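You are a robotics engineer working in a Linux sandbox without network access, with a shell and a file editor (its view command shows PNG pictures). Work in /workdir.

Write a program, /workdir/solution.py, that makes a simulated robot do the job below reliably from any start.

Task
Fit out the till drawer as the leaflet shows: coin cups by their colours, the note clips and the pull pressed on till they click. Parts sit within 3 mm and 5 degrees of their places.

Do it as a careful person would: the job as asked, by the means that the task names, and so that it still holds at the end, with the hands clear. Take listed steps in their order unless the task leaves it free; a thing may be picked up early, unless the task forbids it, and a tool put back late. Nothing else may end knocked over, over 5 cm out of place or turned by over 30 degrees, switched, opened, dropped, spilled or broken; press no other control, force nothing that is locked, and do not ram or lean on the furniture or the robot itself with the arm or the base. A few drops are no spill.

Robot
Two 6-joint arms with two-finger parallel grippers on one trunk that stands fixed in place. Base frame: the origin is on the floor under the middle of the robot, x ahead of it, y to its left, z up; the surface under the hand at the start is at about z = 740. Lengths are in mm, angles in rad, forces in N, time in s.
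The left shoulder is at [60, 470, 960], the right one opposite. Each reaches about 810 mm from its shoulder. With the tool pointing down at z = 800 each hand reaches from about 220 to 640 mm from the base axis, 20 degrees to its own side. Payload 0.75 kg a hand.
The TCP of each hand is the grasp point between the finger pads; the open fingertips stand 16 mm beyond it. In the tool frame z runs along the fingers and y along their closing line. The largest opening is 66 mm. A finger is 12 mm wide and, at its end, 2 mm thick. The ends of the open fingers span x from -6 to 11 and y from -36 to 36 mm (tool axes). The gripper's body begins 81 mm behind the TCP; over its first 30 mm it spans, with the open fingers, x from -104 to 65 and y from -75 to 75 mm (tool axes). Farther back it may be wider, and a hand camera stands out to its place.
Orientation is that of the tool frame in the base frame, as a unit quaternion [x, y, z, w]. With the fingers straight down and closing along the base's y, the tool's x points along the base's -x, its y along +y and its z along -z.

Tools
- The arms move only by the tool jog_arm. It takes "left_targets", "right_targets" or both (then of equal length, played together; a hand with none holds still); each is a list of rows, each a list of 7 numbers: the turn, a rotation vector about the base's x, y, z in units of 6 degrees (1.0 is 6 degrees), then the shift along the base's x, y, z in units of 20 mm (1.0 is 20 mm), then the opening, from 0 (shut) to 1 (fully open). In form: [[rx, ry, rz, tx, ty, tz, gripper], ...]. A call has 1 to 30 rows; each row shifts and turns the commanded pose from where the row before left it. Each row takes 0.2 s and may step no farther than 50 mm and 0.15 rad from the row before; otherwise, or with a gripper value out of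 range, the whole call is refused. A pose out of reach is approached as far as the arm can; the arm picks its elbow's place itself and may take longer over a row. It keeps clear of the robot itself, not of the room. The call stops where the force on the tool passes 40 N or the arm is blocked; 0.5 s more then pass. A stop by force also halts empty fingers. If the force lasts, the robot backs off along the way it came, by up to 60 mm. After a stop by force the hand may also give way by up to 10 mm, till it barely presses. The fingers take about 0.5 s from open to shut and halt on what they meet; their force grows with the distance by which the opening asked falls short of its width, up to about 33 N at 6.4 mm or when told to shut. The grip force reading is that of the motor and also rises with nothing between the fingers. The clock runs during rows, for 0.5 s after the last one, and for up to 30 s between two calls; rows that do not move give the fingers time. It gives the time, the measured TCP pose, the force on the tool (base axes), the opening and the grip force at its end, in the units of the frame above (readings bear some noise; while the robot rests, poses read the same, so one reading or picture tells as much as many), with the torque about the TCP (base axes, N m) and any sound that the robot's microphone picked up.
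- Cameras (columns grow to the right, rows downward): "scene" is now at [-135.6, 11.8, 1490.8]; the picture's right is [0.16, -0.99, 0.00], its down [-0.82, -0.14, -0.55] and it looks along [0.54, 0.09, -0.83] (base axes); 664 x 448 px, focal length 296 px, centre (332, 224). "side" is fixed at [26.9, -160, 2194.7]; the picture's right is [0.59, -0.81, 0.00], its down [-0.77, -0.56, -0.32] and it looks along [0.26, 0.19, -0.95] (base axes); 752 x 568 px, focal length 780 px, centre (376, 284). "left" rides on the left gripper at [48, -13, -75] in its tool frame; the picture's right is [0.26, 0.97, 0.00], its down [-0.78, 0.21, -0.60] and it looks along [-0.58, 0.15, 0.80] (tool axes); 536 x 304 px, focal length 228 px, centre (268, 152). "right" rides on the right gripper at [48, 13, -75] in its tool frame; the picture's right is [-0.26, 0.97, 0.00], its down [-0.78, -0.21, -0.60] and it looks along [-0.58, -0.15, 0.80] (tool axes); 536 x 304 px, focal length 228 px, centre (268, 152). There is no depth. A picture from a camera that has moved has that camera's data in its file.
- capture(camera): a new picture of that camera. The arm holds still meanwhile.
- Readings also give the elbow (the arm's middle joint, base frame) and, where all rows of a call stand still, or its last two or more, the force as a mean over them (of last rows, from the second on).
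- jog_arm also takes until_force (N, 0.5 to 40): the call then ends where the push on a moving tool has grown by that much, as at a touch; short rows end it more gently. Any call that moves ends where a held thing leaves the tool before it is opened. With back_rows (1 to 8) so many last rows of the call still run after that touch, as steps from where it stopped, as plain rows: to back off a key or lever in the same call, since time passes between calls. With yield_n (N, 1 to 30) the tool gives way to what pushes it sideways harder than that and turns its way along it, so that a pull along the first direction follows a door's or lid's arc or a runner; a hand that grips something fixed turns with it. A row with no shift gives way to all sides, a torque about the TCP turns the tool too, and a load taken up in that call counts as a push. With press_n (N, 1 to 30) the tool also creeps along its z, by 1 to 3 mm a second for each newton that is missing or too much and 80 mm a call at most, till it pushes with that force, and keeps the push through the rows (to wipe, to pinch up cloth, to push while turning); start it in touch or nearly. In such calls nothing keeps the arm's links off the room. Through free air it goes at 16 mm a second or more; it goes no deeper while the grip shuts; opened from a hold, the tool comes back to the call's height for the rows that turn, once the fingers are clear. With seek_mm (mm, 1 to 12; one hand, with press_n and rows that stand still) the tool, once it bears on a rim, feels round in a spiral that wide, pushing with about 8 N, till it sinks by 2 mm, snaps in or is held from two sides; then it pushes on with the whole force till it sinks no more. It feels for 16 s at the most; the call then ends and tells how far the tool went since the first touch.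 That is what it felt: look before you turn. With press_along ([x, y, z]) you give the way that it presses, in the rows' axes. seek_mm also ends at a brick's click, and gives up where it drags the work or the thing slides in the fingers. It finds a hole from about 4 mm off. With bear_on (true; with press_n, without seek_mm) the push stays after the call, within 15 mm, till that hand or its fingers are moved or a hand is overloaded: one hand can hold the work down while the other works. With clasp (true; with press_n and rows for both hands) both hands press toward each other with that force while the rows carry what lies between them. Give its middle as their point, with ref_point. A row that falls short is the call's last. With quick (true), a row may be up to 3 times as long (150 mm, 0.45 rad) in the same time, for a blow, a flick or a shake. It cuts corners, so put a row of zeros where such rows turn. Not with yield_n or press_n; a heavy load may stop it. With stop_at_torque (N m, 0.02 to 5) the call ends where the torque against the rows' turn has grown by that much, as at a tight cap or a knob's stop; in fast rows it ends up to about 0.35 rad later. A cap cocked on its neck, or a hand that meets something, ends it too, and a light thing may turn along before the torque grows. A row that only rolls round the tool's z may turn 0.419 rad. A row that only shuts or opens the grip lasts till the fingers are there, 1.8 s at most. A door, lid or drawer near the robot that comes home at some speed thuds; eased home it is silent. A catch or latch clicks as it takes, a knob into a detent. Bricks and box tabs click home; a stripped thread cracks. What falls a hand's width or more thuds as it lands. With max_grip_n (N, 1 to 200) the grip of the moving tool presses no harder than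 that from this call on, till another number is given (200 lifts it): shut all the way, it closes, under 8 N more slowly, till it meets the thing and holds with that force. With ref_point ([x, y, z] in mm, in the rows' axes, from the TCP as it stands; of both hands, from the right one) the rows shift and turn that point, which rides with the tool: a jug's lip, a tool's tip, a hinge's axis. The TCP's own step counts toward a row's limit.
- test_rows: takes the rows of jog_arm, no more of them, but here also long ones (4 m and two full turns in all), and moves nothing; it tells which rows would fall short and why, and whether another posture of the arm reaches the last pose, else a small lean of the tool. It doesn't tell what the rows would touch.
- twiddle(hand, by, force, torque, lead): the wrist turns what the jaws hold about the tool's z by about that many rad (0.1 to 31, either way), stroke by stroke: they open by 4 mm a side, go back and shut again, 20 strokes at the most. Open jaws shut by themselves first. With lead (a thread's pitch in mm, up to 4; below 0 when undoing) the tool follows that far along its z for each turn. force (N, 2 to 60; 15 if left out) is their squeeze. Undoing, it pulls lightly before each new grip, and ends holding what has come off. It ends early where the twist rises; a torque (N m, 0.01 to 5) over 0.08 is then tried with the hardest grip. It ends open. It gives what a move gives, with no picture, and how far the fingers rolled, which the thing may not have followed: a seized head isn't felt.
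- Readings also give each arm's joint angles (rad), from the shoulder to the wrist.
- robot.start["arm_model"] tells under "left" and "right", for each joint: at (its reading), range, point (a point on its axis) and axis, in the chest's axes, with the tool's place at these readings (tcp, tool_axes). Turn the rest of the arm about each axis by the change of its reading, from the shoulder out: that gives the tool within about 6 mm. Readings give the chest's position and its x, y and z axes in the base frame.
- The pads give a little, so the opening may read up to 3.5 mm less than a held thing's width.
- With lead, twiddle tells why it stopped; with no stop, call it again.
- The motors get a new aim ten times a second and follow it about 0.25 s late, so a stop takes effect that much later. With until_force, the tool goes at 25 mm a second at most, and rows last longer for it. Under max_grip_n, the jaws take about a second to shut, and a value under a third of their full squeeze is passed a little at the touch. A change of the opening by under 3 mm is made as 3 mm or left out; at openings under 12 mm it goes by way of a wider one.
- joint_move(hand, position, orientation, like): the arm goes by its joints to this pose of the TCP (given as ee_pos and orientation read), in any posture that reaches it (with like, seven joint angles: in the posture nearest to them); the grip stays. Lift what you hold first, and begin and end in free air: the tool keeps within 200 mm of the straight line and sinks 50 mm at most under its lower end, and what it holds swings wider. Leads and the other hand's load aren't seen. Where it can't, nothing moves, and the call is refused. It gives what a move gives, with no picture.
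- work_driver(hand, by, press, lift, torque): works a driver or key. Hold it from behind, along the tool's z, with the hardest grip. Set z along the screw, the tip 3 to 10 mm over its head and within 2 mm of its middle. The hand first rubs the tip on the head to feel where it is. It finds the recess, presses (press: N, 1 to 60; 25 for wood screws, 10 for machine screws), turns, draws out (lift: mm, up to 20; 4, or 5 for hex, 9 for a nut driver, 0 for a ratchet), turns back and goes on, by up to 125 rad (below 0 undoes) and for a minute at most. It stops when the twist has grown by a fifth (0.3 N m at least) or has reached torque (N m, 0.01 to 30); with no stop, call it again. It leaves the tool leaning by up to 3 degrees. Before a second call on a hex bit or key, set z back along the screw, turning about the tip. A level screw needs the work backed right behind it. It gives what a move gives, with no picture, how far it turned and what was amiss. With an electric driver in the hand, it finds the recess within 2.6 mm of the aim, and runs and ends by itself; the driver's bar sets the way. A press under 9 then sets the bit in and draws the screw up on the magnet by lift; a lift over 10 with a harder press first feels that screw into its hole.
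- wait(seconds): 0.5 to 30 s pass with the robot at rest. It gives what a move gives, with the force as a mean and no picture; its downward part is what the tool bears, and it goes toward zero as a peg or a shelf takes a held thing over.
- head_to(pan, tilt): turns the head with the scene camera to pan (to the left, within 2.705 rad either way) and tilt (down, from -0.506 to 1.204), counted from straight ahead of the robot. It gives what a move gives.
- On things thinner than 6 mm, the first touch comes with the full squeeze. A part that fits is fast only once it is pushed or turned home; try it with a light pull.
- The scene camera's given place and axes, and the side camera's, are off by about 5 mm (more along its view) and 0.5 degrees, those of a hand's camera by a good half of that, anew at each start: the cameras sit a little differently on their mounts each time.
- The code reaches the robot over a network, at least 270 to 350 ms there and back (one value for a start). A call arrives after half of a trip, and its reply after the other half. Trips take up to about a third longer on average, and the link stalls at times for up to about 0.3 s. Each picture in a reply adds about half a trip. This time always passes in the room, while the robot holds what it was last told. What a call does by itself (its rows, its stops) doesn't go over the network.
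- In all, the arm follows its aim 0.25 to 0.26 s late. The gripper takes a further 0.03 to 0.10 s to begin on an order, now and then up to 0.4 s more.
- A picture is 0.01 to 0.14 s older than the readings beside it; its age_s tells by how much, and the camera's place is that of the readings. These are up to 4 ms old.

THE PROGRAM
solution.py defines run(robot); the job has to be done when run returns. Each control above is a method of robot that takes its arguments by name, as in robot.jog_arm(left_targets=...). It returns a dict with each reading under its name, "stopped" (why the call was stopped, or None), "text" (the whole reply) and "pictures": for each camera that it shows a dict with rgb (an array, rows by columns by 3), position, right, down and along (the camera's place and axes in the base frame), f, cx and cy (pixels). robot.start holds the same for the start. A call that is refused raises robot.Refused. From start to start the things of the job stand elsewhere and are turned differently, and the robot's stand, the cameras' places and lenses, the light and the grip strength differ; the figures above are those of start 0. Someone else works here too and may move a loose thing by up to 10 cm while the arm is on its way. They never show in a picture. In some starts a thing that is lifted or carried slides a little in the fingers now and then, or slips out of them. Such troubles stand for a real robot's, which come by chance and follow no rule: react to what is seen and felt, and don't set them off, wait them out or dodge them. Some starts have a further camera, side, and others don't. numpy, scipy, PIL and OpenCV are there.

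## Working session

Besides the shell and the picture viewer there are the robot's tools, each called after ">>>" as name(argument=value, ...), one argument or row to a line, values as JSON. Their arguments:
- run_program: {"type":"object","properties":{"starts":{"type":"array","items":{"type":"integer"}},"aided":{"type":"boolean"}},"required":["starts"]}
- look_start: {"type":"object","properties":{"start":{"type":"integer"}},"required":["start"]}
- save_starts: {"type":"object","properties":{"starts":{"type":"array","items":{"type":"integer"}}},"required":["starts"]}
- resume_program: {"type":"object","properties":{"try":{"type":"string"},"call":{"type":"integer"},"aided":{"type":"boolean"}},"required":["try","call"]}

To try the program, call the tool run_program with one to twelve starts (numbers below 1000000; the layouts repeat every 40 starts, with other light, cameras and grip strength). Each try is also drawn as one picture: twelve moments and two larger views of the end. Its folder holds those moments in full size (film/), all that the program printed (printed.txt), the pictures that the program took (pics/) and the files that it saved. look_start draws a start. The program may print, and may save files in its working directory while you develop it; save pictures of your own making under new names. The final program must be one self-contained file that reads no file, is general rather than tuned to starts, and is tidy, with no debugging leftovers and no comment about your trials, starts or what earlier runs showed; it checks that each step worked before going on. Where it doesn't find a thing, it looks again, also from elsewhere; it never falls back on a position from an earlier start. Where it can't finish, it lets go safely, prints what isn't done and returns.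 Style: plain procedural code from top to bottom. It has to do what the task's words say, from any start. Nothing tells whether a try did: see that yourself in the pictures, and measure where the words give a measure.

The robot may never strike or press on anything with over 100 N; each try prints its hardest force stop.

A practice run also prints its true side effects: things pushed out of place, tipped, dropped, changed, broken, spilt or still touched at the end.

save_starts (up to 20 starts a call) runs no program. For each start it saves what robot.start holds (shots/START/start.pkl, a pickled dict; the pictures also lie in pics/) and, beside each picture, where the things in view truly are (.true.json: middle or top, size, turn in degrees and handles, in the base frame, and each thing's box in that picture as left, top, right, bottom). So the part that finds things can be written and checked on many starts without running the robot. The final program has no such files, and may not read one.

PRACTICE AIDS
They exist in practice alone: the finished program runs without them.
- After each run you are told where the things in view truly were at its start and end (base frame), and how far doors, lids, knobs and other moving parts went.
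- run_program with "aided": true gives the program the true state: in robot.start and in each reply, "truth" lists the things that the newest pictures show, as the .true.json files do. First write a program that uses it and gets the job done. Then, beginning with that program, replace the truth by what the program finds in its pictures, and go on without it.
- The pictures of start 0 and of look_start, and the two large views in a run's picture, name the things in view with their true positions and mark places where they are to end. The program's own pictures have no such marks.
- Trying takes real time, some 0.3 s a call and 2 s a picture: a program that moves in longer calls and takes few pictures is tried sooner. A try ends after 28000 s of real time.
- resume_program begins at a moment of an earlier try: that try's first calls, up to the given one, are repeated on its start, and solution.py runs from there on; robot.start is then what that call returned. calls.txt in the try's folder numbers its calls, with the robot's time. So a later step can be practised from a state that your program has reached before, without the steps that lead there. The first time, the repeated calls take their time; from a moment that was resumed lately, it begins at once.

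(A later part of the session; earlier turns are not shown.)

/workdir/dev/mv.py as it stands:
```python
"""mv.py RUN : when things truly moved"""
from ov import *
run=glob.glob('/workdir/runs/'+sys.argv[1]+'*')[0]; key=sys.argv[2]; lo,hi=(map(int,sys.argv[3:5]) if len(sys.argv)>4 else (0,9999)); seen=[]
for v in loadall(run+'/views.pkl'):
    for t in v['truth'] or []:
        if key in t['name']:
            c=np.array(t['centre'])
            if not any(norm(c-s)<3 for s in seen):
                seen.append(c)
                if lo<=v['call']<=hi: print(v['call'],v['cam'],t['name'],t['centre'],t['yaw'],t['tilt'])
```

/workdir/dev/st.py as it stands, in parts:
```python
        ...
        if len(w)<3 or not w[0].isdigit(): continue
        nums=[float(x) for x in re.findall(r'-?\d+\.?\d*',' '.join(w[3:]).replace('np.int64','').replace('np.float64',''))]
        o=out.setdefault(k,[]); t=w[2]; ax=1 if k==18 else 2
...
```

```bash
cd /workdir/dev; awk '$1>=352 && $1<=386' ../runs/044_start121/trace.txt | grep -v "finds\|way round\|truth" | sed 's/np.int64//g' | cut -c1-110; python3 mv.py 044_start121 box 220 390; ls ../runs/044_start121/v | sort -n | awk '$1+0>340 && $1+0<386' | xargs | sed 's/.png//g'
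```

```text
352 687     fit r box  n178 s0.62 w0.52 u0 d0.2 
352 687     fit r box again n178 s0.62 w0.53 u0 d0.2 
352 687     fit r short divider  n20 s0.85 w0.85 u0 d0.0 
353 687     fit l box  n352 s0.75 w0.72 u0 d0.0 
353 687     fit l short divider  n96 s0.65 w0.45 u0 d0.0 
353 687     fit l short divider again n96 s0.65 w0.45 u0 d0.1 
353 687     fit l short divider again n94 s0.67 w0.52 u1 d1.1 
353 687 aim [-1.92  1.43 39.99] [-0.71  1.67 41.69]
355 691     fit r box  n170 s0.61 w0.50 u0 d0.3 
355 691     fit r box again n170 s0.61 w0.50 u0 d0.3 
355 691     fit r box again n170 s0.61 w0.50 u0 d0.3 
355 691 aim [-1.69  1.76 39.79] [-0.54  1.94 40.98]
357 694     fit r box  n173 s0.58 w0.40 u0 d0.1 
357 694     fit r box again n173 s0.59 w0.41 u0 d0.1 
357 694     fit r box again n172 s0.59 w0.41 u0 d0.1 
357 694 aim [-0.83  1.18 38.63] [ 0.25  1.31 39.43]
359 697     fit r box  n169 s0.61 w0.48 u1 d0.4 
359 697     fit r box again n167 s0.62 w0.49 u0 d0.5 
359 697     fit r box again n169 s0.62 w0.49 u0 d0.5 
359 697 aim [-1.46  0.68 37.9 ] [-0.5   0.75 38.24]
363 717 pressed 11.99 [-4.0, -3.5, 12.9]
364 717     fit r box  n85 s0.57 w0.43 u3 d2.0 
364 717     fit r box again n84 s0.58 w0.43 u2 d2.2 
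364 717     fit r box again n87 s0.59 w0.41 u0 d2.4 
364 717     fit r short divider  n20 s0.85 w0.85 u0 d0.1 
365 717     fit l box  n365 s0.75 w0.68 u3 d1.1 
365 717     fit l short divider  n81 s0.85 w0.84 u4 d0.9 
365 717 height [-1.37  0.15  9.73] [-0.32  0.68 13.54]
366 735   reply jog_arm None {'the right tool went since the first touch': [-0.5, -0.8, -2.4]}
366 735 pressed 9.37 [-7.8, -10.4, 13.4]
367 735     fit r box  n94 s0.62 w0.48 u0 d0.3 
367 735     fit r box again n93 s0.62 w0.48 u0 d0.4 
367 735     fit r box again n93 s0.63 w0.48 u0 d0.4 
367 735     fit r short divider  n19 s0.83 w0.82 u0 d0.7 
368 735     fit l box  n362 s0.74 w0.67 u1 d0.4 
368 735     fit l short divider  n83 s0.84 w0.78 u7 d1.4 
368 735 height [-0.86 -0.64  6.3 ] [-0.39  0.66 15.27]
370 740 pressed 43.53 [0.8, 2.3, -10.3]
371 740     fit r box  n146 s0.20 w0.14 u9 d3.2 BAD
371 740     fit r box again n133 s0.27 w0.19 u12 d6.2 BAD
371 740     fit r box again n140 s0.30 w0.27 u6 d12.3 BAD
371 740     fit r short divider  n20 s0.39 w0.37 u0 d0.3 BAD
371 740     fit r short divider again n19 s0.43 w0.43 u0 d0.3 
371 740     fit r short divider again n24 s0.53 w0.50 u3 d8.1 
372 740     fit s box  n149 s0.54 w0.47 u5 d2.0 
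372 740     fit s box again n148 s0.56 w0.49 u4 d2.8 
372 740     fit s box again n148 s0.57 w0.51 u1 d2.6 
373 740     fit l box  n353 s0.26 w0.20 u1 d0.4 BAD
373 740     fit l box again n356 s0.26 w0.20 u1 d0.5 BAD
373 740     fit l box again n405 s0.27 w0.23 u2 d5.4 BAD
373 740     fit l short divider  n108 s0.37 w0.29 u1 d0.8 BAD
373 740     fit l short divider again n97 s0.61 w0.41 u6 d3.6 
373 740     fit l short divider again n97 s0.59 w0.38 u2 d3.6 
374 740     fit s box  n148 s0.56 w0.47 u1 d0.6 
374 740     fit s box again n148 s0.57 w0.49 u2 d1.0 
374 740     fit s box again n146 s0.58 w0.52 u0 d0.7 
374 740 height [-3.44 -5.27 27.97] [ 5.56 -3.56 36.9 ]
375 745 pressed 51.52 [1.1, 1.6, -10.1]
376 745     fit r box  n178 s0.20 w0.15 u1 d1.0 BAD
376 745     fit r box again n176 s0.20 w0.15 u1 d1.3 BAD
376 745     fit r box again n170 s0.22 w0.17 u2 d6.5 BAD
376 745     fit r short divider  n22 s0.31 w0.29 u4 d1.9 BAD
376 745     fit r short divider again n20 s0.45 w0.42 u4 d3.0 
376 745     fit r short divider again n19 s0.49 w0.47 u1 d4.6 
377 745     fit s box  n143 s0.49 w0.38 u2 d1.3 BAD
377 745     fit s box again n144 s0.51 w0.42 u2 d1.9 BAD
377 745     fit s box again n143 s0.50 w0.42 u0 d3.1 BAD
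378 745     fit l box  n340 s0.20 w0.14 u0 d0.6 BAD
378 745     fit l box again n331 s0.21 w0.16 u3 d2.8 BAD
378 745     fit l box again n422 s0.27 w0.25 u6 d17.2 BAD
378 745     fit l short divider  n89 s0.38 w0.23 u0 d0.4 BAD
378 745     fit l short divider again n79 s0.49 w0.28 u3 d2.0 
378 745     fit l short divider again n68 s0.53 w0.37 u3 d11.4 
379 745     fit s box  n143 s0.48 w0.37 u2 d1.2 BAD
379 745     fit s box again n148 s0.50 w0.41 u2 d1.9 BAD
379 745     fit s box again n148 s0.49 w0.41 u0 d3.4 BAD
379 745 height [ -2.95 -16.51  43.54] [  5.22 -15.2   50.52]
381 749     fit r box  n209 s0.11 w0.06 u0 d0.4 BAD
381 749     fit r box again n211 s0.13 w0.09 u2 d3.0 BAD
381 749     fit r box again n244 s0.19 w0.14 u6 d13.4 BAD
381 749     fit r short divider  n20 s0.23 w0.22 u2 d0.3 BAD
381 749     fit r short divider again n20 s0.33 w0.31 u3 d0.6 BAD
381 749     fit r short divider again n20 s0.35 w0.34 u2 d6.1 BAD
382 749     fit s box  n155 s0.28 w0.15 u0 d0.1 BAD
382 749     fit s box again n152 s0.30 w0.18 u2 d1.8 BAD
382 749     fit s box again n155 s0.32 w0.25 u3 d11.9 BAD
382 749 TROUBLE the box is not where it was
386 758   reply jog_arm stopped in row 6 (right hand): the force on the tool passed its limit at 40 N (the rea
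386 758 TROUBLE stopped in row 6 (right hand): the force on the tool passed its limit at 40 N (the readings ar
264 right till drawer box [402.0, 48.0, 767.0] -75.0 0
371 right till drawer box [394.0, 45.0, 781.0] -75.0 5
376 right till drawer box [395.0, 43.0, 791.0] -76.0 9
381 right till drawer box [409.0, 52.0, 800.0] -74.0 10
390 scene till drawer box [335.0, -485.0, 966.0] -121.0 12
343 345 347 349 350 352 353 355 357 359 364 365 367 368 371 372 373 374 376 377 378 379 381 382
```

```bash
cd /workdir/dev; python3 ov.py 044_start121 2 0.8 359 365 368 373; sed -n '/^def divider_shape/,/^def front/p;/^def box_shape/,/^def div/p' ../src/04_shapes.py; grep -n "SLOTS *=\|FLOOR\b.*=" ../src/0[14]*.py | head; for r in 039 040 043 044; do python3 st.py $r 2 3 4; done | sed 's/.* [LR][0-9]* a/a/' | sed 's/ R(.*//' | grep -vE '^a[0-9] -?[0-3]/-?[0-3]$' | cut -c1-100;  for r in 039 040 043 044; do python3 st.py $r 2 3 4; done | wc -l
```

```text
def box_shape():
    """Origin under the middle, x along the long dividers, y toward the back wall."""
    pieces = [block(-152, 152, -116, 116, 0, 7.7)]
    for s in (-1, 1):
        pieces.append(block(s * 146.4, s * 152, -116, 116, 7.7, 54))
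        for n, (a, b) in enumerate(spans(-116, 116, [(FRONT_SLOT, 12.5)] + [(y, 6.4) for y in LONG_SLOTS])):
            pieces.append(prism(post(a, b, 7.7, 54, n > 0, n < 3), X, s * 141, s * 146.4))
    notches, slots = [(x, 21.2) for x in NOTCHES], [(x, 6.4) for x in SHORT_SLOTS]
    pieces.append(block(-141, 141, 111.5, 116, 7.7, 36))
    pieces += [block(a, b, 111.5, 116, 36, 42) for a, b in spans(-141, 141, notches)]
    pieces += [block(a, b, 106, 111.5, 7.7, 36) for a, b in spans(-141, 141, slots)]
    pieces += [prism(post(a, b, 36, 42, n in (2, 4, 6), n in (1, 3, 5)), Y, 106, 111.5)
               for n, (a, b) in enumerate(spans(-141, 141, notches + slots))]
    return solid(pieces, 'birch', 3)


def divider_shape(length, notches, side, colour):
def divider_shape(length, notches, side, colour):
    """Origin in the middle; the notches are in the upper (side 1) or the lower half (-1)."""
    teeth = [prism(post(a, b, 0, 13, n > 0, n < len(notches)), Y, -3, 3) * [1, 1, side]
             for n, (a, b) in enumerate(spans(-length / 2, length / 2, [(x, 6.6) for x in notches]))]
    return solid([block(-length / 2, length / 2, -3, 3, -13 * side, 0)] + teeth, colour)


def front_shape():
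../src/04_shapes.py:3:TABLE, FLOOR, PLATFORM, PLATFORM_TOP = 740., 8., 160., 835.
a3 13/28 -1/1
a4 -1/6
102 4 @333 [337]!the short divider is not where! [486]!no way to take a short! [486]!the short divid
a3 3/16 2/17 42/56 a3 -1/1
105 4 @259 R6 [274]!a part slipped out of the! [279]!no way to take a short! NUDGE [292]!the short d
a3 1/4
a1 24/32 9/16 38/48 a3 -2/-2
a5 11/14 1/21 40/58 a5 -0/0
a3 11/14 4/18 46/50 a4 -0/1
a2 5/21 6/21 44/52 a2 -0/-0
a4 -4/31 -10/29 50/77 a3 5/21 6/21 51/54 [611]!the box is not where it! a5 -0/0
a7 [216]!a hand cannot reach that far! a4 -1/-1
115 2 @224 R6 [246]!the box is not where it! a2 -0/0
a3 11/12 12/12 43/48 a4 -2/0
a6 1/17 0/18 42/57 a2 -1/0
a3 4/15 3/16 40/50 a3 -1/0
a1 23/35 -9/0
119 2 @184 R6 DROP [433. 72. 901.] [197]!a part slipped out of the! u c [233]!no way to take a short
a5 0/20 -1/21 43/68 a3 -1/-0
a5 10/14 6/15 28/37 44/51 [382]!the box is not where it! [386]!stopped in row 6 (right hand):! *thud
67
```

View /workdir/v/m.png

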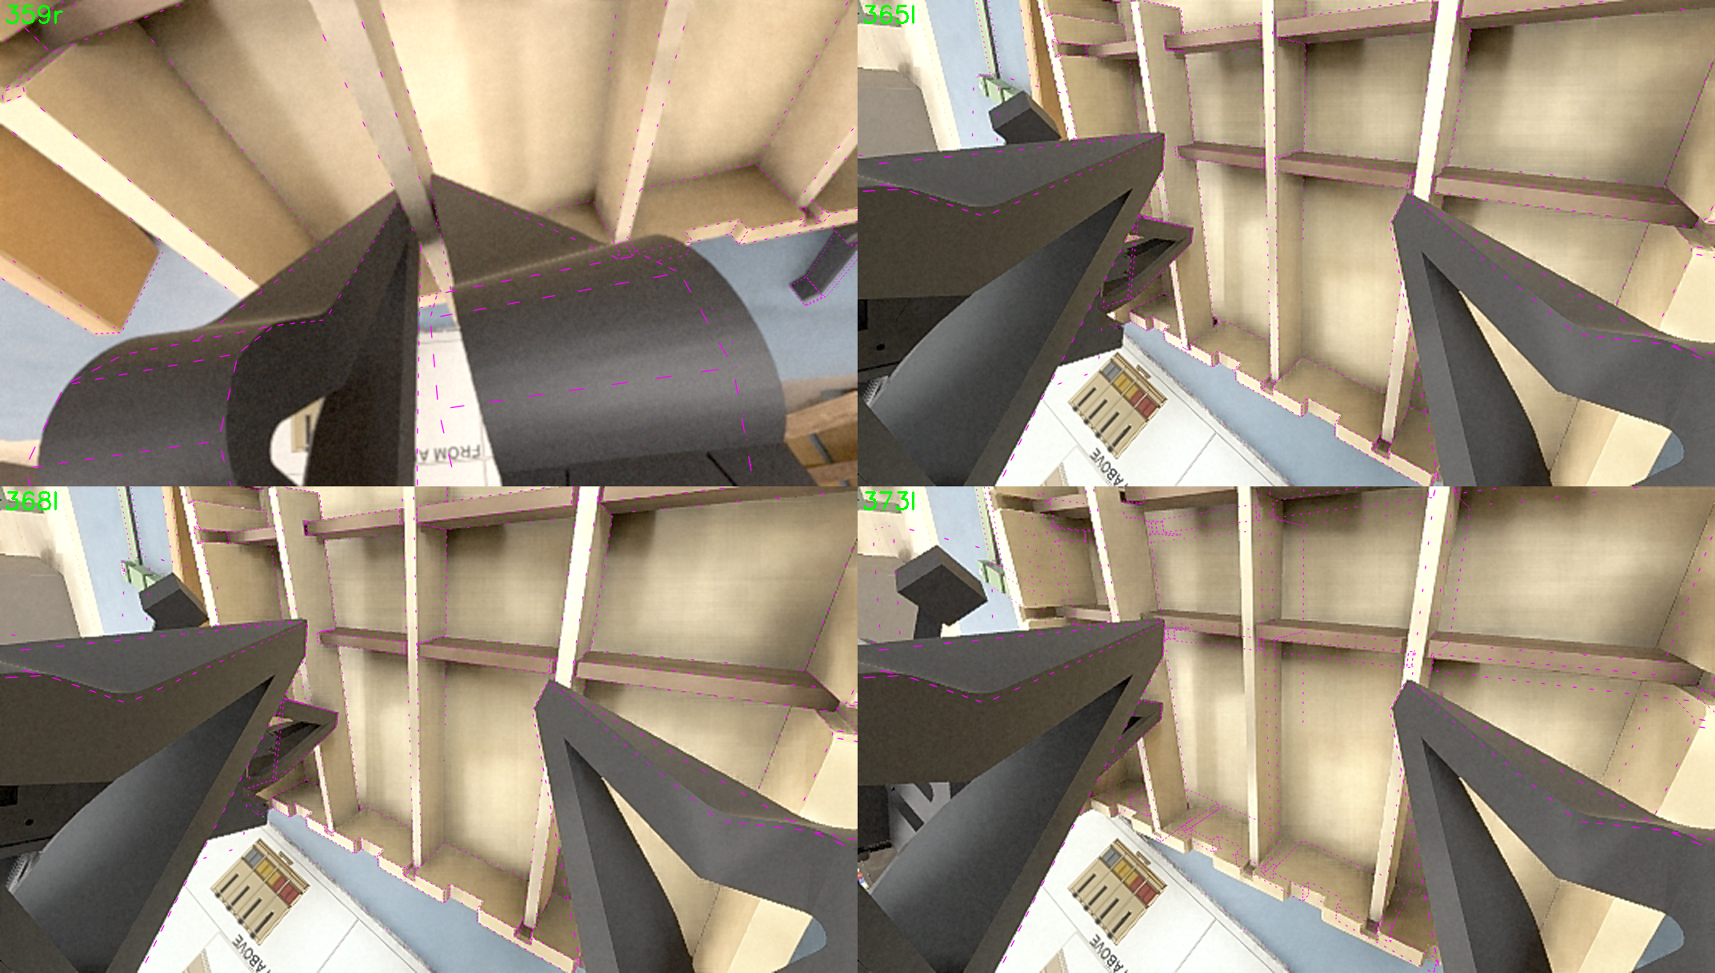

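```bash
cd /workdir && wc -l src/*.py && cat src/15_seat.py
```

```text
    20 src/01_head.py
    87 src/02_geom.py
   112 src/03_solid.py
    89 src/04_shapes.py
   124 src/05_state.py
   170 src/06_edges.py
   220 src/07_find.py
   113 src/08_reach.py
   190 src/09_move.py
   305 src/10_look.py
   103 src/11_kinds.py
   120 src/12_plan.py
   198 src/13_handle.py
   185 src/14_box.py
   285 src/15_seat.py
   162 src/16_job.py
  2483 total
# ---------------------------------------------------------------- seating a part

# Where a part does not go in, the aim is moved by so many mm across its way.
SIDE_STEPS = 1.6 * np.array([(0, 0), (0, 0), (0, 1), (0, -1), (1, 0), (-1, 0)])


def way_in(place):
    return pose(world.box)[:3, :3] @ unit(place.way + place.slant)


def aim_doubt(part, place):
    """How unsure the part's place is against the box; along the way in, that counts less."""
    return corner_doubt(part, relation(part, world.box)[1], (np.eye(3) - .45 * np.outer(place.way, place.way)) @ place.M[:3, :3])


def misfit(part, place):
    """The frame, in the box's axes at the place, by which the part is off it."""
    frames = inv(shift(*place.M[:3, 3])) @ inv(pose(world.box)) @ pose(part) @ part.kind.alike
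    frames[:, :3, :3] = frames[:, :3, :3] @ place.M[:3, :3].T
    return frames[np.trace(frames, 0, 1, 2).argmax()]


def miss(part, place):
    """How far the part's corners are from where they belong, in the box's axes."""
    corners = part.shape.corners.reshape(-1, 3) @ place.M[:3, :3].T
    return apply(misfit(part, place), corners) - corners


def height(part, place):
    """How far the part's proudest corner still has to go."""
    return -(miss(part, place) @ place.way).min()


def astray(part, place):
    """How far the part's worst corner is out of line with its way in."""
    off = miss(part, place) - place.aim
    return np.abs((off - (off @ place.way).mean() * place.slant) * (1 - np.abs(place.way))).max()


def watch(arm):
    """Looks at the held part with its own hand's camera, and with the other hand's if that has come to watch."""
    see_box(arm.camera, arm.held)
    if not other(arm).parked and other(arm).opening:
        look(other(arm).camera, arm.held)
        check_box()


def measure(arm, place, afresh):
    """Looks from more places, till it is well known how the held part lies over the box."""
    part, way = arm.held, way_in(place)
    watch(arm)
    for n in range(3):
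        dev_note('doubt', aim_doubt(part, place))  # dev
        if aim_doubt(part, place) < .65 and part.seen and world.box.seen and (n or not afresh):
            break
        arm.sweep = [way * (place.kind.entry + 12), way * -30]
        try:
            inspect(part, world.box)
        finally:
            arm.sweep = ()
        check_box()


def tool_for(part, place, short):
    """The tool frame that puts the held part that far short of its place."""
    frames = pose(world.box) @ shift(*place.aim - short * (place.way + place.slant)) @ place.M @ part.kind.alike
    return frames[np.einsum('nij,ij->n', frames[:, :3, :3], pose(part)[:3, :3]).argmax()] @ inv(part.M)


def line_up(arm, place):
    """Brings the held part in line with its place, just short of it."""
    for n in range(7):
        settle(arm, tool_for(arm.held, place, place.kind.entry + 3), way_in(place), max(1 / (n + 1), .3))
        watch(arm) if n < 2 else see_box(arm.camera)
        dev_note('aim', miss(arm.held, place).min(0), miss(arm.held, place).max(0))  # dev
        if astray(arm.held, place) < .7 + .2 * n:
            break
    dev_truth('before')  # dev


def is_guided(arm, place):
    """Whether the held part has gone so far in that its place guides it."""
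    part = arm.held
    loosen(part, spread_of((1, 0, 1), (0, 2, 0)), arm.M @ shift(*PAD))
    loosen(world.box, spread_of((1, 1 + 3 * place.way[Y], 0), (0, 0, .3)), pose(world.box))
    dev_note('pressed', height(part, place), DEV.last[arm.name + '_wrist_force'])  # dev
    watch(arm)
    dev_note('height', miss(part, place).min(0), miss(part, place).max(0))  # dev
    dev_truth('pressed')  # dev
    return height(part, place) < place.kind.guided or clicked(place)


def clicked(place):
    return place.kind.snaps and world.clicks > place.clicks


def weave_in(arm, place, again):
    """Goes a little way in, slowly and weaving, so that each end of the part finds its way. Later attempts weave wider."""
    part, entry, steps, goal = arm.held, place.kind.entry, np.arange(56), pose(world.box) @ shift(*place.M[:3, 3])
    waves = np.minimum(1, steps[::-1, None] / 6) * np.sin(np.outer(steps, [1.05, .65, .4]))
    ways = np.vstack([np.eye(3, 6)[place.way == 0] * (1.2 + .5 * again), np.r_[0, 0, 0, place.way] * again / part.shape.radius])
    frames = between(tool_for(part, place, entry + 2), tool_for(part, place, entry - 6), len(steps))
    jog(arm, backward(arm.side, goal @ [frame_of(twist) for twist in waves @ ways] @ inv(goal) @ frames), 0)
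    slide(arm, tool_for(part, place, entry - 9), 2.5, learning=0)


def squeeze(arm, place):
    """The hands press toward each other, harder each time, till the held part clicks."""
    way = way_in(place)
    for force in range(12, 37, 4):
        if arm.held and not clicked(place):
            dev_note('MARK', 'P%d' % force)  # dev
            try:
                send(shove(arm, force * (way - [0, 0, .12])), shove(other(arm), force * (-.9 * way - [0, 0, .18])))
            except Trouble as trouble:
                complain(trouble)


def press_against_hand(arm, place):
    """Presses the held part home while the other hand holds the box. A part that does not click is drawn back out."""
    helper, part = other(arm), arm.held
    costs = holding_costs(helper, *bodies_of(arm))
    if costs.min() == np.inf:
        return False
    try:
        grip_box(helper, back_wall_grasps()[0][costs.argmin()], 10)
        squeeze(arm, place)
    except Trouble as trouble:
        complain(trouble)
    if arm.held and not clicked(place):
        slide(arm, shift(*-16 * way_in(place)) @ arm.M, 4, learning=0)
    release_box([helper] * (helper.opening < 66))
    if not arm.held:
        raise Trouble('the %s is lost' % part.name)
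    return is_guided(arm, place) and clicked(place)


def insert(arm, place, again):
    """Takes the lined-up part in. One that is caught at its entry would turn in the fingers, and so is not pressed."""
    kind, straight, place.clicks = place.kind, pose(world.box)[:3, :3] @ place.way, world.clicks
    weave_in(arm, place, again)
    if kind.guided > kind.entry - 9 and not is_guided(arm, place):
        return False
    if not kind.push:
        return not kind.snaps or clicked(place) or press_against_hand(arm, place)
    press(arm, way_in(place), min(kind.push, 12), kind.entry)
    guided = is_guided(arm, place)
    if not guided:
        press(arm, straight, min(kind.push, 12), 60, seek_mm=3)
        guided = is_guided(arm, place)
    if guided and kind.snaps and not clicked(place):
        press(arm, straight, kind.push, 10)
    press(arm, straight, 1, 0)
    return guided


def expect_in(place, part, proud):
    """Takes the part to be in the place, and to stand out of it by up to that much."""
    place.part = part
    home = pose(world.box) @ shift(*place.M[:3, 3]) @ inv(misfit(part, place)) @ shift(*-place.M[:3, 3]) @ inv(pose(world.box)) @ pose(part)
    put(part, world.box, shift(*-proud / 2 * way_in(place)) @ home, *seated_spread(place, max(proud / 2, 1)))


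def leave_in(arm, place):
    """Lets go of the part in its place, and looks at it from above."""
    part = arm.held
    let_go(arm, 5)
    expect_in(place, part, max(height(part, place), 0) if part.kind.push else 3)
    lift(arm, 12)
    lift(arm, HOVER - 12)
    set_fingers(arm, 66)
    see_box(arm.camera, part)


def draw_out(arm, place):
    """Takes the held part back out of its place. False if it sticks there, so that the box comes along."""
    part, entry = arm.held, place.kind.entry
    for _ in range(3):
        slide(arm, shift(*-way_in(place) * (entry + 12 + (miss(part, place) @ place.way).max())) @ arm.M, 8)
        is_guided(arm, place)
        if (miss(part, place) @ place.way).max() < -entry - 2:
            return True
    return False


def join_front():
    """From now on the front counts as a piece of the box, so that its edges and holes tell where the box is."""
    place = next(place for place in world.places if place.kind.name == 'front')
    offset = np.r_[np.clip(place.part.M[X, 3], -1.2, 1.2), place.M[1:3, 3]]
    world.box.shape, place.part.M = joined(world.box.kind.shape, place.kind.shape, offset), shift(*offset)
    world.places[-1].beyond = offset * [1, 0, 0]


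def seat(arm, place, turn):
    """Brings the held part over its place and tries till it goes in. If it does not, it is set down to be taken anew."""
    part, entry = arm.held, place.kind.entry
    if place.way[Y]:
        join_front()
    park(other(arm))
    travel(arm, shift(z=max(HOVER + (entry + 14) * place.way[Z], 15)) @ goal_of(place, entry + 14) @ turn @ inv(part.M))
    check_held(arm)
    for attempt, step in enumerate(SIDE_STEPS):
        place.aim = place.beyond + step @ np.eye(3)[place.way == 0]
        slide(arm, tool_for(part, place, entry + 12), 8)
        measure(arm, place, attempt)
        line_up(arm, place)
        if attempt and direct_costs(arm, place).min() == np.inf:
            break
        if insert(arm, place, attempt > 0) or not draw_out(arm, place):
            return leave_in(arm, place)
        part.leads = np.minimum(part.leads, 2)
    complain('the %s does not go in' % part.name)
    lift(arm)
    put_away(arm)


def poke(place):
    """Presses with shut fingertips where the part stands proudest."""
    part, choices = place.part, []
    leans = [spin(Z, turn) @ spin(X, a) @ spin(Y, np.pi + b) @ shift(*-TIP)
             for turn in (0, np.pi) for a in (-.3, 0, .3) for b in (-.4, -.2, 0, .2, .4)]
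    M = shift(*place.M[:3, 3]) @ misfit(part, place) @ place.M @ shift(*-place.M[:3, :3].T @ place.M[:3, 3])
    for point, yaw in part.kind.pokes:
        frames = shift(*apply(M, np.array(point))) @ spin(Z, yaw + twist_of(place.M)[5]) @ leans
        for arm in world.arms:
            costs = stance_cost(arm, shift(z=5) @ pose(world.box) @ frames, 0, bodies_on_table()) - apply(M, np.array(point))[Z]
            choices.append((costs.min() + arm.parked, arm, frames[costs.argmin()]))
    cost, arm, frame = min(choices, key=lambda choice: choice[0])
    if cost == np.inf:
        raise Trouble('the %s cannot be pressed' % part.name)
    park(other(arm))
    travel(arm, shift(z=40) @ pose(world.box) @ frame)
    see_box(arm.camera)
    set_fingers(arm, 0)
    slide(arm, shift(z=6) @ pose(world.box) @ frame)
    settle(arm, shift(z=4) @ pose(world.box) @ frame, -np.eye(3)[Z], 1)
    press(arm, -np.eye(3)[Z], max(part.kind.push, 6) + 2, height(part, place) + 20)
    press(arm, -np.eye(3)[Z], 1, 0)
    lift(arm)
    set_fingers(arm, 66)
    expect_in(place, part, max(height(part, place), 0))
    see_box(arm.camera, part)


def pinch(place):
    """Squeezes the pull against the front."""
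    grasps = np.array([shift(x, FRONT_SLOT - 12, FLOOR + 26) @ spin(Y, np.pi + lean) @ spin(Z, turn) @ shift(*-PAD)
                       for x in (-13, 13) for lean in (-.5, -.25, 0, .25, .5) for turn in (0, np.pi)])
    costs = np.array([stance_cost(arm, pose(world.box) @ grasps, 50, bodies_on_table()) for arm in world.arms])
    if costs.min() == np.inf:
        raise Trouble('the pull cannot be pressed')
    side, index = np.unravel_index((costs + rng.random(costs.shape)).argmin(), costs.shape)
    arm = world.arms[side]
    park(other(arm))
    grip_box(arm, grasps[index], 37)
    send(standing(arm, 4))
    release_box([arm])
    expect_in(place, place.part, 0)
    see_box(arm.camera, place.part)


def finish(place):
    """Checks the part in its place and presses it home where it is not. False if it has to come out again."""
    part = place.part
    for n in range(4):
        if not clicked(place) and (not part.seen or height(part, place) > 1.8 + 2 * part.kind.snaps):
            loosen(part, *seated_spread(place, 2))
            seen = any([inspect(part), inspect(part)])
            check_box()
            if not seen:
                lose(part)
                break
        dev_note('RESULT', part.name, part.seen, clicked(place), miss(part, place).min(0), miss(part, place).max(0))  # dev
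        dev_truth('after')  # dev
        if clicked(place) or not part.kind.snaps and height(part, place) < 1.8 + .4 * n:
            return True
        if n == 3 and height(part, place) < 2.5:
            print('No click was heard, but the %s is fully down after three more presses.' % part.name)
            return True
        if n == 3 or np.ptp(miss(part, place) @ place.way) > 20:
            put(part, None, pose(part), spread_of(1.5, 1))
            break
        pinch(place) if place.way[Y] else poke(place)
    place.part = None
    return False
```

```bash
cd /workdir && cat src/16_job.py && cat dev/hooks.py
```

```text
# ---------------------------------------------------------------- the job

def set_up(robot):
    vars(world).update(robot=robot, clicks=0, begun=False, overhang=0, unsought=False, last_trouble=None)
    world.upper_arm = solid([block(-30, 85, -35, 35, -20, 330)], 'black', 14)
    world.forearm = solid([block(-30, 30, -35, 35, -30, 320)], 'black', 10)
    world.arms = [add_arm('left', 1, robot.start), add_arm('right', -1, robot.start)]
    world.box_room = solid([block(-175, 175, -170, 140, 0, 60)], 'birch', 40)
    add_node('platform', None, np.eye(4), spread_of(0, 0), solid([block(-300, PLATFORM, -650, 650, 700, PLATFORM_TOP)], 'black', 40))
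    world.kinds = make_kinds()
    world.places = list_places()
    world.box, *world.fixtures = (add_thing(world.kinds[name]) for name in ('box', 'leaflet', 'rail', 'rack'))
    world.parts = [add_thing(place.kind) for place in world.places]
    for name in {part.name for part in world.parts}:
        study(world.kinds[name])
    for arm in world.arms:
        joint_move(arm, parking(arm))
        arm.parked = True
    robot.head_to(pan=.05, tilt=.93)
    world.scene = add_node('scene', None, np.eye(4), spread_of((5, 5, 8), .5))
    world.scene.M = camera_frame(snap(world.scene))
    world.first_cov, world.first_frames = world.cov.copy(), [node.M for node in world.nodes]


def forget_all():
    """Goes back to what was known before the first look."""
    world.cov = world.first_cov.copy()
    for node, M in zip(world.nodes, world.first_frames):
        node.M = M
    for arm in world.arms:
        arm.offset, arm.slack = np.zeros((2, 6))
        imagine(arm)


def calibrate():
    """Learns the errors of joints and cameras from looks at the box. That holds only if the box has stood still meanwhile."""
    box, scene = world.box, world.scene
    first_view = inv(pose(scene)) @ pose(box)
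    for arm in world.arms:
        look(arm.camera)
        for distance in (280, 240, 200, 180, 180, 180):
            go_and_see(pose(box)[:3, 3] + [*rng.normal(size=2) * 30, 25], [box], [arm], distance, distance / 5)
            look(arm.camera, box)
        dev_note('offsets', arm.name, arm.offset / DEG, np.sqrt(np.diag(world.cov)[arm.slot]) / DEG)  # dev
        park(arm)
        snap(scene)
        fit = match(scene, box, pose(scene) @ first_view, box.kind.leeway / 4)
        dev_fit(scene, box, fit, 'still')  # dev
        if quality(fit) < box.kind.fair or np.abs(apply(frame_of(fit.twist), RIM) - RIM).max() > 2.5:
            raise Trouble('the box has been moved')


def survey():
    """Finds the things."""
    for arm in world.arms:
        park(arm)
    forget_all()
    snap(world.scene)
    outline_table(world.scene)
    detect(world.scene, [world.box, *world.fixtures])
    detect(world.scene, [part for part in world.parts if part.kind.plain])
    if world.box.M is None:
        raise Trouble('the box was not found')
    calibrate()
    for fixture in world.fixtures[1:]:
        if known(fixture):
            explore(pose(fixture)[:3, 3])
    take_stock()
    world.begun, world.overhang = True, 60
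    dev_survey()  # dev
    return True


def recover():
    """Gets the hands up and away from whatever they were at."""
    for arm in world.arms:
        if arm.M[Z, Z] < -.4 and arm.M[Z, 3] < TABLE + 100:
            if not arm.held and arm.opening < arm.width:
                set_fingers(arm, arm.width + 10)
            lift(arm, TABLE + 125 - arm.M[Z, 3])


def try_to(step, *details):
    """Takes a step and gives its outcome. Where there is trouble, it says so and gets the hands clear."""
    for action in (lambda: step(*details), recover, recover):
        try:
            return action()
        except Trouble as trouble:
            complain(trouble)


def fetch(place, whim):
    """Takes up a loose part that suits the place, once the box is in reach and clear of strays. Gives the arm that holds it, or None."""
    strays = [part for part in loose_parts() if in_box(apply(pose(part), part.shape.skin)).any()]
    parts = strays or [part for part in loose_parts() if part.kind is place.kind]
    if not parts:
        world.unsought = True
        raise Trouble('no %s is to be found' % place.kind.name)
    for part in parts:
        if part.kind is place.kind and part.kind.snaps and height(part, place) < 2.5 and np.abs(miss(part, place)).max() < 5:
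            return expect_in(place, part, 2)
        if part.misses > 2:
            return make_room(part, world.places[place.number:])
        if part.kind is not place.kind:
            return move_aside(part, [(world.box_room, pose(world.box))])
    if not strays and reach_costs(pose(world.box)[None], place, 0)[0] > 5 and place.box_tries <= whim:
        bring_box(world.places[place.number:])
        place.box_tries += 1
        return None
    part, arm, index, extra = best_pick(parts, onward_costs(place), whim)
    if not take(part, arm, index, extra):
        return None
    if np.abs(miss(part, place)).max() < 10:
        slide(arm, shift(*-12 * way_in(place)) @ arm.M, 6)
    lift(arm)
    return arm


def advance(place, whim):
    """Does the next thing that brings a part nearer to the place. True once the part is home."""
    find_lost()
    if place.part is None:
        arm = next((arm for arm in world.arms if arm.held), None) or fetch(place, whim)
        if arm is None:
            return False
        part = arm.held
        if part.kind is not place.kind:
            return put_away(arm)
        costs = direct_costs(arm, place)
        dev_note('direct', costs)  # dev
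        if change_grip(arm, place, costs.min() - 2):
            return False
        if costs.min() == np.inf:
            return put_away(arm)
        seat(arm, place, place.kind.alike[costs.argmin()])
    return place.part is not None and finish(place)


def rest_arms():
    if known(world.box):
        empty_hands()
    for arm in world.arms:
        park(arm)
    return True


def do_job():
    if not any(try_to(survey) for _ in range(5)):
        return
    any(try_to(bring_box, world.places) is not None for _ in range(3))
    for place in world.places:
        place.done = any(try_to(advance, place, attempt // 5) for attempt in range(30))
        if not place.done:
            return


def run(robot):
    set_up(robot)
    do_job()
    any(try_to(rest_arms) for _ in range(3))
    left_over = [place.kind.name for place in world.places if not place.done]
    print('Not done: ' + ', '.join(left_over) if left_over else 'The till drawer is fitted out.')
# ---- dev hooks (not in the final program)
import os, pickle, time, sys, glob, json, traceback
np.set_printoptions(precision=2, suppress=True, linewidth=170)
class DevStop(BaseException): pass
DEV = Record(begun=0., calls=0, t=0., out=None, pics=[], jogs=[], last=None, truth=None, n=0, t0=time.time())
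def dev_note(*a):
    if DEV.out is None: DEV.out = open('trace.txt', 'w')
    print('%d %.0f' % (DEV.calls, DEV.t), *[round(float(x), 2) if isinstance(x, (float, np.floating)) else x for x in a], file=DEV.out, flush=True)
def dev_robot(robot):
    def wrap(name):
        def call(**kw):
            r = getattr(robot, name)(**kw); DEV.calls += 1; DEV.t = r.get('time_s', DEV.t); DEV.last = r
            odd = {k: v for k, v in r.items() if v is not None and k not in robot.start and k not in ("truth", "taken", "pictures") and v != "" and 'joints allow' not in k and 'mean' not in k}
            if 'click' in r['text'] or 'sound' in r['text']: dev_note('SOUND', [l for l in r['text'].split('\n') if 'click' in l or 'sound' in l])
            if odd or r.get('stopped'): dev_note('  reply', name, r.get('stopped'), odd)
            if DEV.t - DEV.begun > CFG.get('limit', 500): dev_note('LIMIT'); raise DevStop()
            return r
        return call
    return Record(start=robot.start, Refused=robot.Refused, **{n: wrap(n) for n in ('jog_arm', 'capture', 'joint_move', 'head_to', 'wait')})
def dev_reply(arm, rows, reply): pass
def dev_jog(arm, touching):
    r = DEV.last
    with open('jogs.pkl', 'ab') as f: pickle.dump(dict(call=DEV.calls, side=arm.side, aim=arm.aim, want=arm.want, q=arm.q, way=arm.way, sag=arm.sag, touching=touching, synced=arm.synced, held=arm.held and arm.held.name, F=np.r_[r[arm.name + '_wrist_force'], r[arm.name + '_wrist_torque']]), f)
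def dev_snap(camera, reply):
    DEV.n += 1; DEV.shot = reply['pictures'][camera.name]; DEV.truth = reply.get('truth'); os.makedirs('v', exist_ok=True)
    cv2.imwrite('v/%d.png' % DEV.calls, np.asarray(DEV.shot['rgb'])[..., 2::-1]); DEV.piccall = DEV.calls
def dev_done(camera):
    with open('views.pkl', 'ab') as f:
        pickle.dump(dict(call=DEV.piccall, cam=camera.name, C=pose(camera), f=DEV.shot['f'], cx=DEV.shot['cx'], cy=DEV.shot['cy'], truth=DEV.truth,
                         bodies=[(n.name + ('%d' % (n.M[1, 3] > 0 or n is n.parent.fingers[1]) if 'finger' in n.name else ''), pose(n)) for n in world.nodes if n.shape is not None and known(n)]), f)
def dev_fit(camera, thing, f, tag=''):
    if f is not None: dev_note('    fit', camera.name[0], thing.name, tag, 'n%d s%.2f w%.2f u%.0f' % (f.count, f.score, f.weakest, f.surprise), 'd%.1f' % norm(f.twist[:3]), '' if quality(f) > thing.kind.fair else 'BAD')
def dev_truth(tag):
    if not DEV.truth: return
    for t in DEV.truth:
        c = [n for n in [world.box] + world.parts if known(n) and n.name.split()[-1] == t['name'].split()[-1]]
        if not c: continue
        d = [apply(pose(n), np.array([0, 0, 27.]) if n is world.box else np.zeros(3)) - t['centre'] for n in c]; k = np.argmin(norm(d, axis=1))
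        if c[k] is world.box or c[k].parent is not None or in_box(pose(c[k])[:3, 3]): dev_note('    truth', tag, t['name'], d[k].round(1), t['yaw'], t['tilt'])
CFG = json.load(open('/workdir/dev/cfg.json'))
def dev_step(k):
    steps = CFG.get('steps')
    if steps is not None and k not in steps and k >= 0: return False
    dev_note('STEP', k, world.places[k].kind.name, 'cpu %.0f' % time.process_time(), 'real %.0f' % (time.time() - DEV.t0))
    robot, world.robot = world.robot, None; DEV.begun = DEV.t
    for n in world.nodes:
        if hasattr(n, 'pic'): n.pic = Record(f=n.pic.f, size=n.pic.size, centre=n.pic.centre)
    with open('ck_%d.pkl' % DEV.calls, 'wb') as f: pickle.dump((DEV.calls, DEV.t, world), f)
    open('ck_%d_%.1f.t' % (DEV.calls, DEV.t), 'w'); world.robot = robot
    return True
def dev_resume(robot):
    if robot.start['time_s'] < 1: return False
    src = CFG['resume']
    DEV.calls, DEV.t, w = pickle.load(open('/workdir/runs/%s/ck_%d.pkl' % tuple(src), 'rb'))
    vars(world).update(vars(w)); world.robot = robot; DEV.begun = DEV.t
    exec(CFG.get('exec', ''))
    if CFG.get('rekind'):
        for name, kind in make_kinds().items(): vars(world.kinds[name]).update(vars(kind))
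        for n in [world.box] + world.parts: n.shape = n.kind.shape; n.inspected = False
        for name in {part.name for part in world.parts}: study(world.kinds[name])
    return True
def dev_survey():
    for arm in world.arms: park(arm)
    snap(world.scene); dev_done(world.scene); out = []
    for t in DEV.truth or []:
        c = [n for n in [world.box] + world.parts if known(n) and n.name.split()[-1] == t['name'].split()[-1] and ('divider' not in n.name or n.name == t['name'])]
        if not c: out.append(t['name'] + ' MISSING'); continue
        d = [apply(pose(n), n.shape.middle) - t['centre'] for n in c]; k = np.argmin(norm(d, axis=1))
        out.append('%s%s %.0f' % (t['name'].split()[-1][0], '' if certainty(c[k]) > 3 else '?', norm(d[k])))
    print('SURVEY t=%.0f' % DEV.t, ' '.join(out), 'unknown:', [n.name for n in world.fixtures + world.parts if not known(n)])
real_travel = travel; DEV.dropped = set()
def travel(arm, M):
    if arm.held and id(arm.held) not in DEV.dropped and np.random.random() < CFG.get('drop', 0) * (1 + 5 * (arm.held.name == 'pull')) and arm.synced:
        DEV.dropped.add(id(arm.held))
        path = paced(arm.side, route(arm, backward(arm.side, M)), 32)
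        jog(arm, path[:np.random.randint(1, min(len(path), CFG.get('far', 99)) + 1)]); part = arm.held
        dev_note('MARK', 'DROP', pose(part)[:3, 3].round())
        lose(part); set_fingers(arm, 66); send(standing(arm, 3))
        raise Trouble('a part slipped out of the fingers')
    real_travel(arm, M)
def dev_state():
    return ' '.join('%d%s' % (p.number, '' if p.done else '!') for p in world.places if p.number in CFG.get('steps', range(19)))
def run(robot):
    global print
    robot = dev_robot(robot); say = print; times = []
    print = lambda *a, **k: say(*a, **k) if 'file' in k or 'SURVEY' in str(a[0]) else None
    try:
        if not dev_resume(robot):
            set_up(robot)
            if not any(try_to(survey) for _ in range(5)): return
            dev_step(-2)
            any(try_to(bring_box, world.places) is not None for _ in range(3))
        for k, place in enumerate(world.places):
            if not place.done and dev_step(k):
                try: place.done = any(try_to(advance, place, attempt // 5) for attempt in range(30))
                except DevStop:
                    DEV.begun = DEV.t; try_to(recover)
                except Exception:
                    dev_note('CRASH', traceback.format_exc()); say('CRASH', traceback.format_exc()[-300:]); try_to(recover)
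                times.append('%d%s:%.0f' % (k, '' if place.done else '!!', DEV.t))
                if not place.done and (CFG.get('halt') or sum('!' in t for t in times) >= CFG.get('fails', 3)): break
        dev_step(-1)
        any(try_to(rest_arms) for _ in range(3))
        snap(world.scene); dev_done(world.scene)
    except DevStop: pass
    finally: say(' '.join(times))
```

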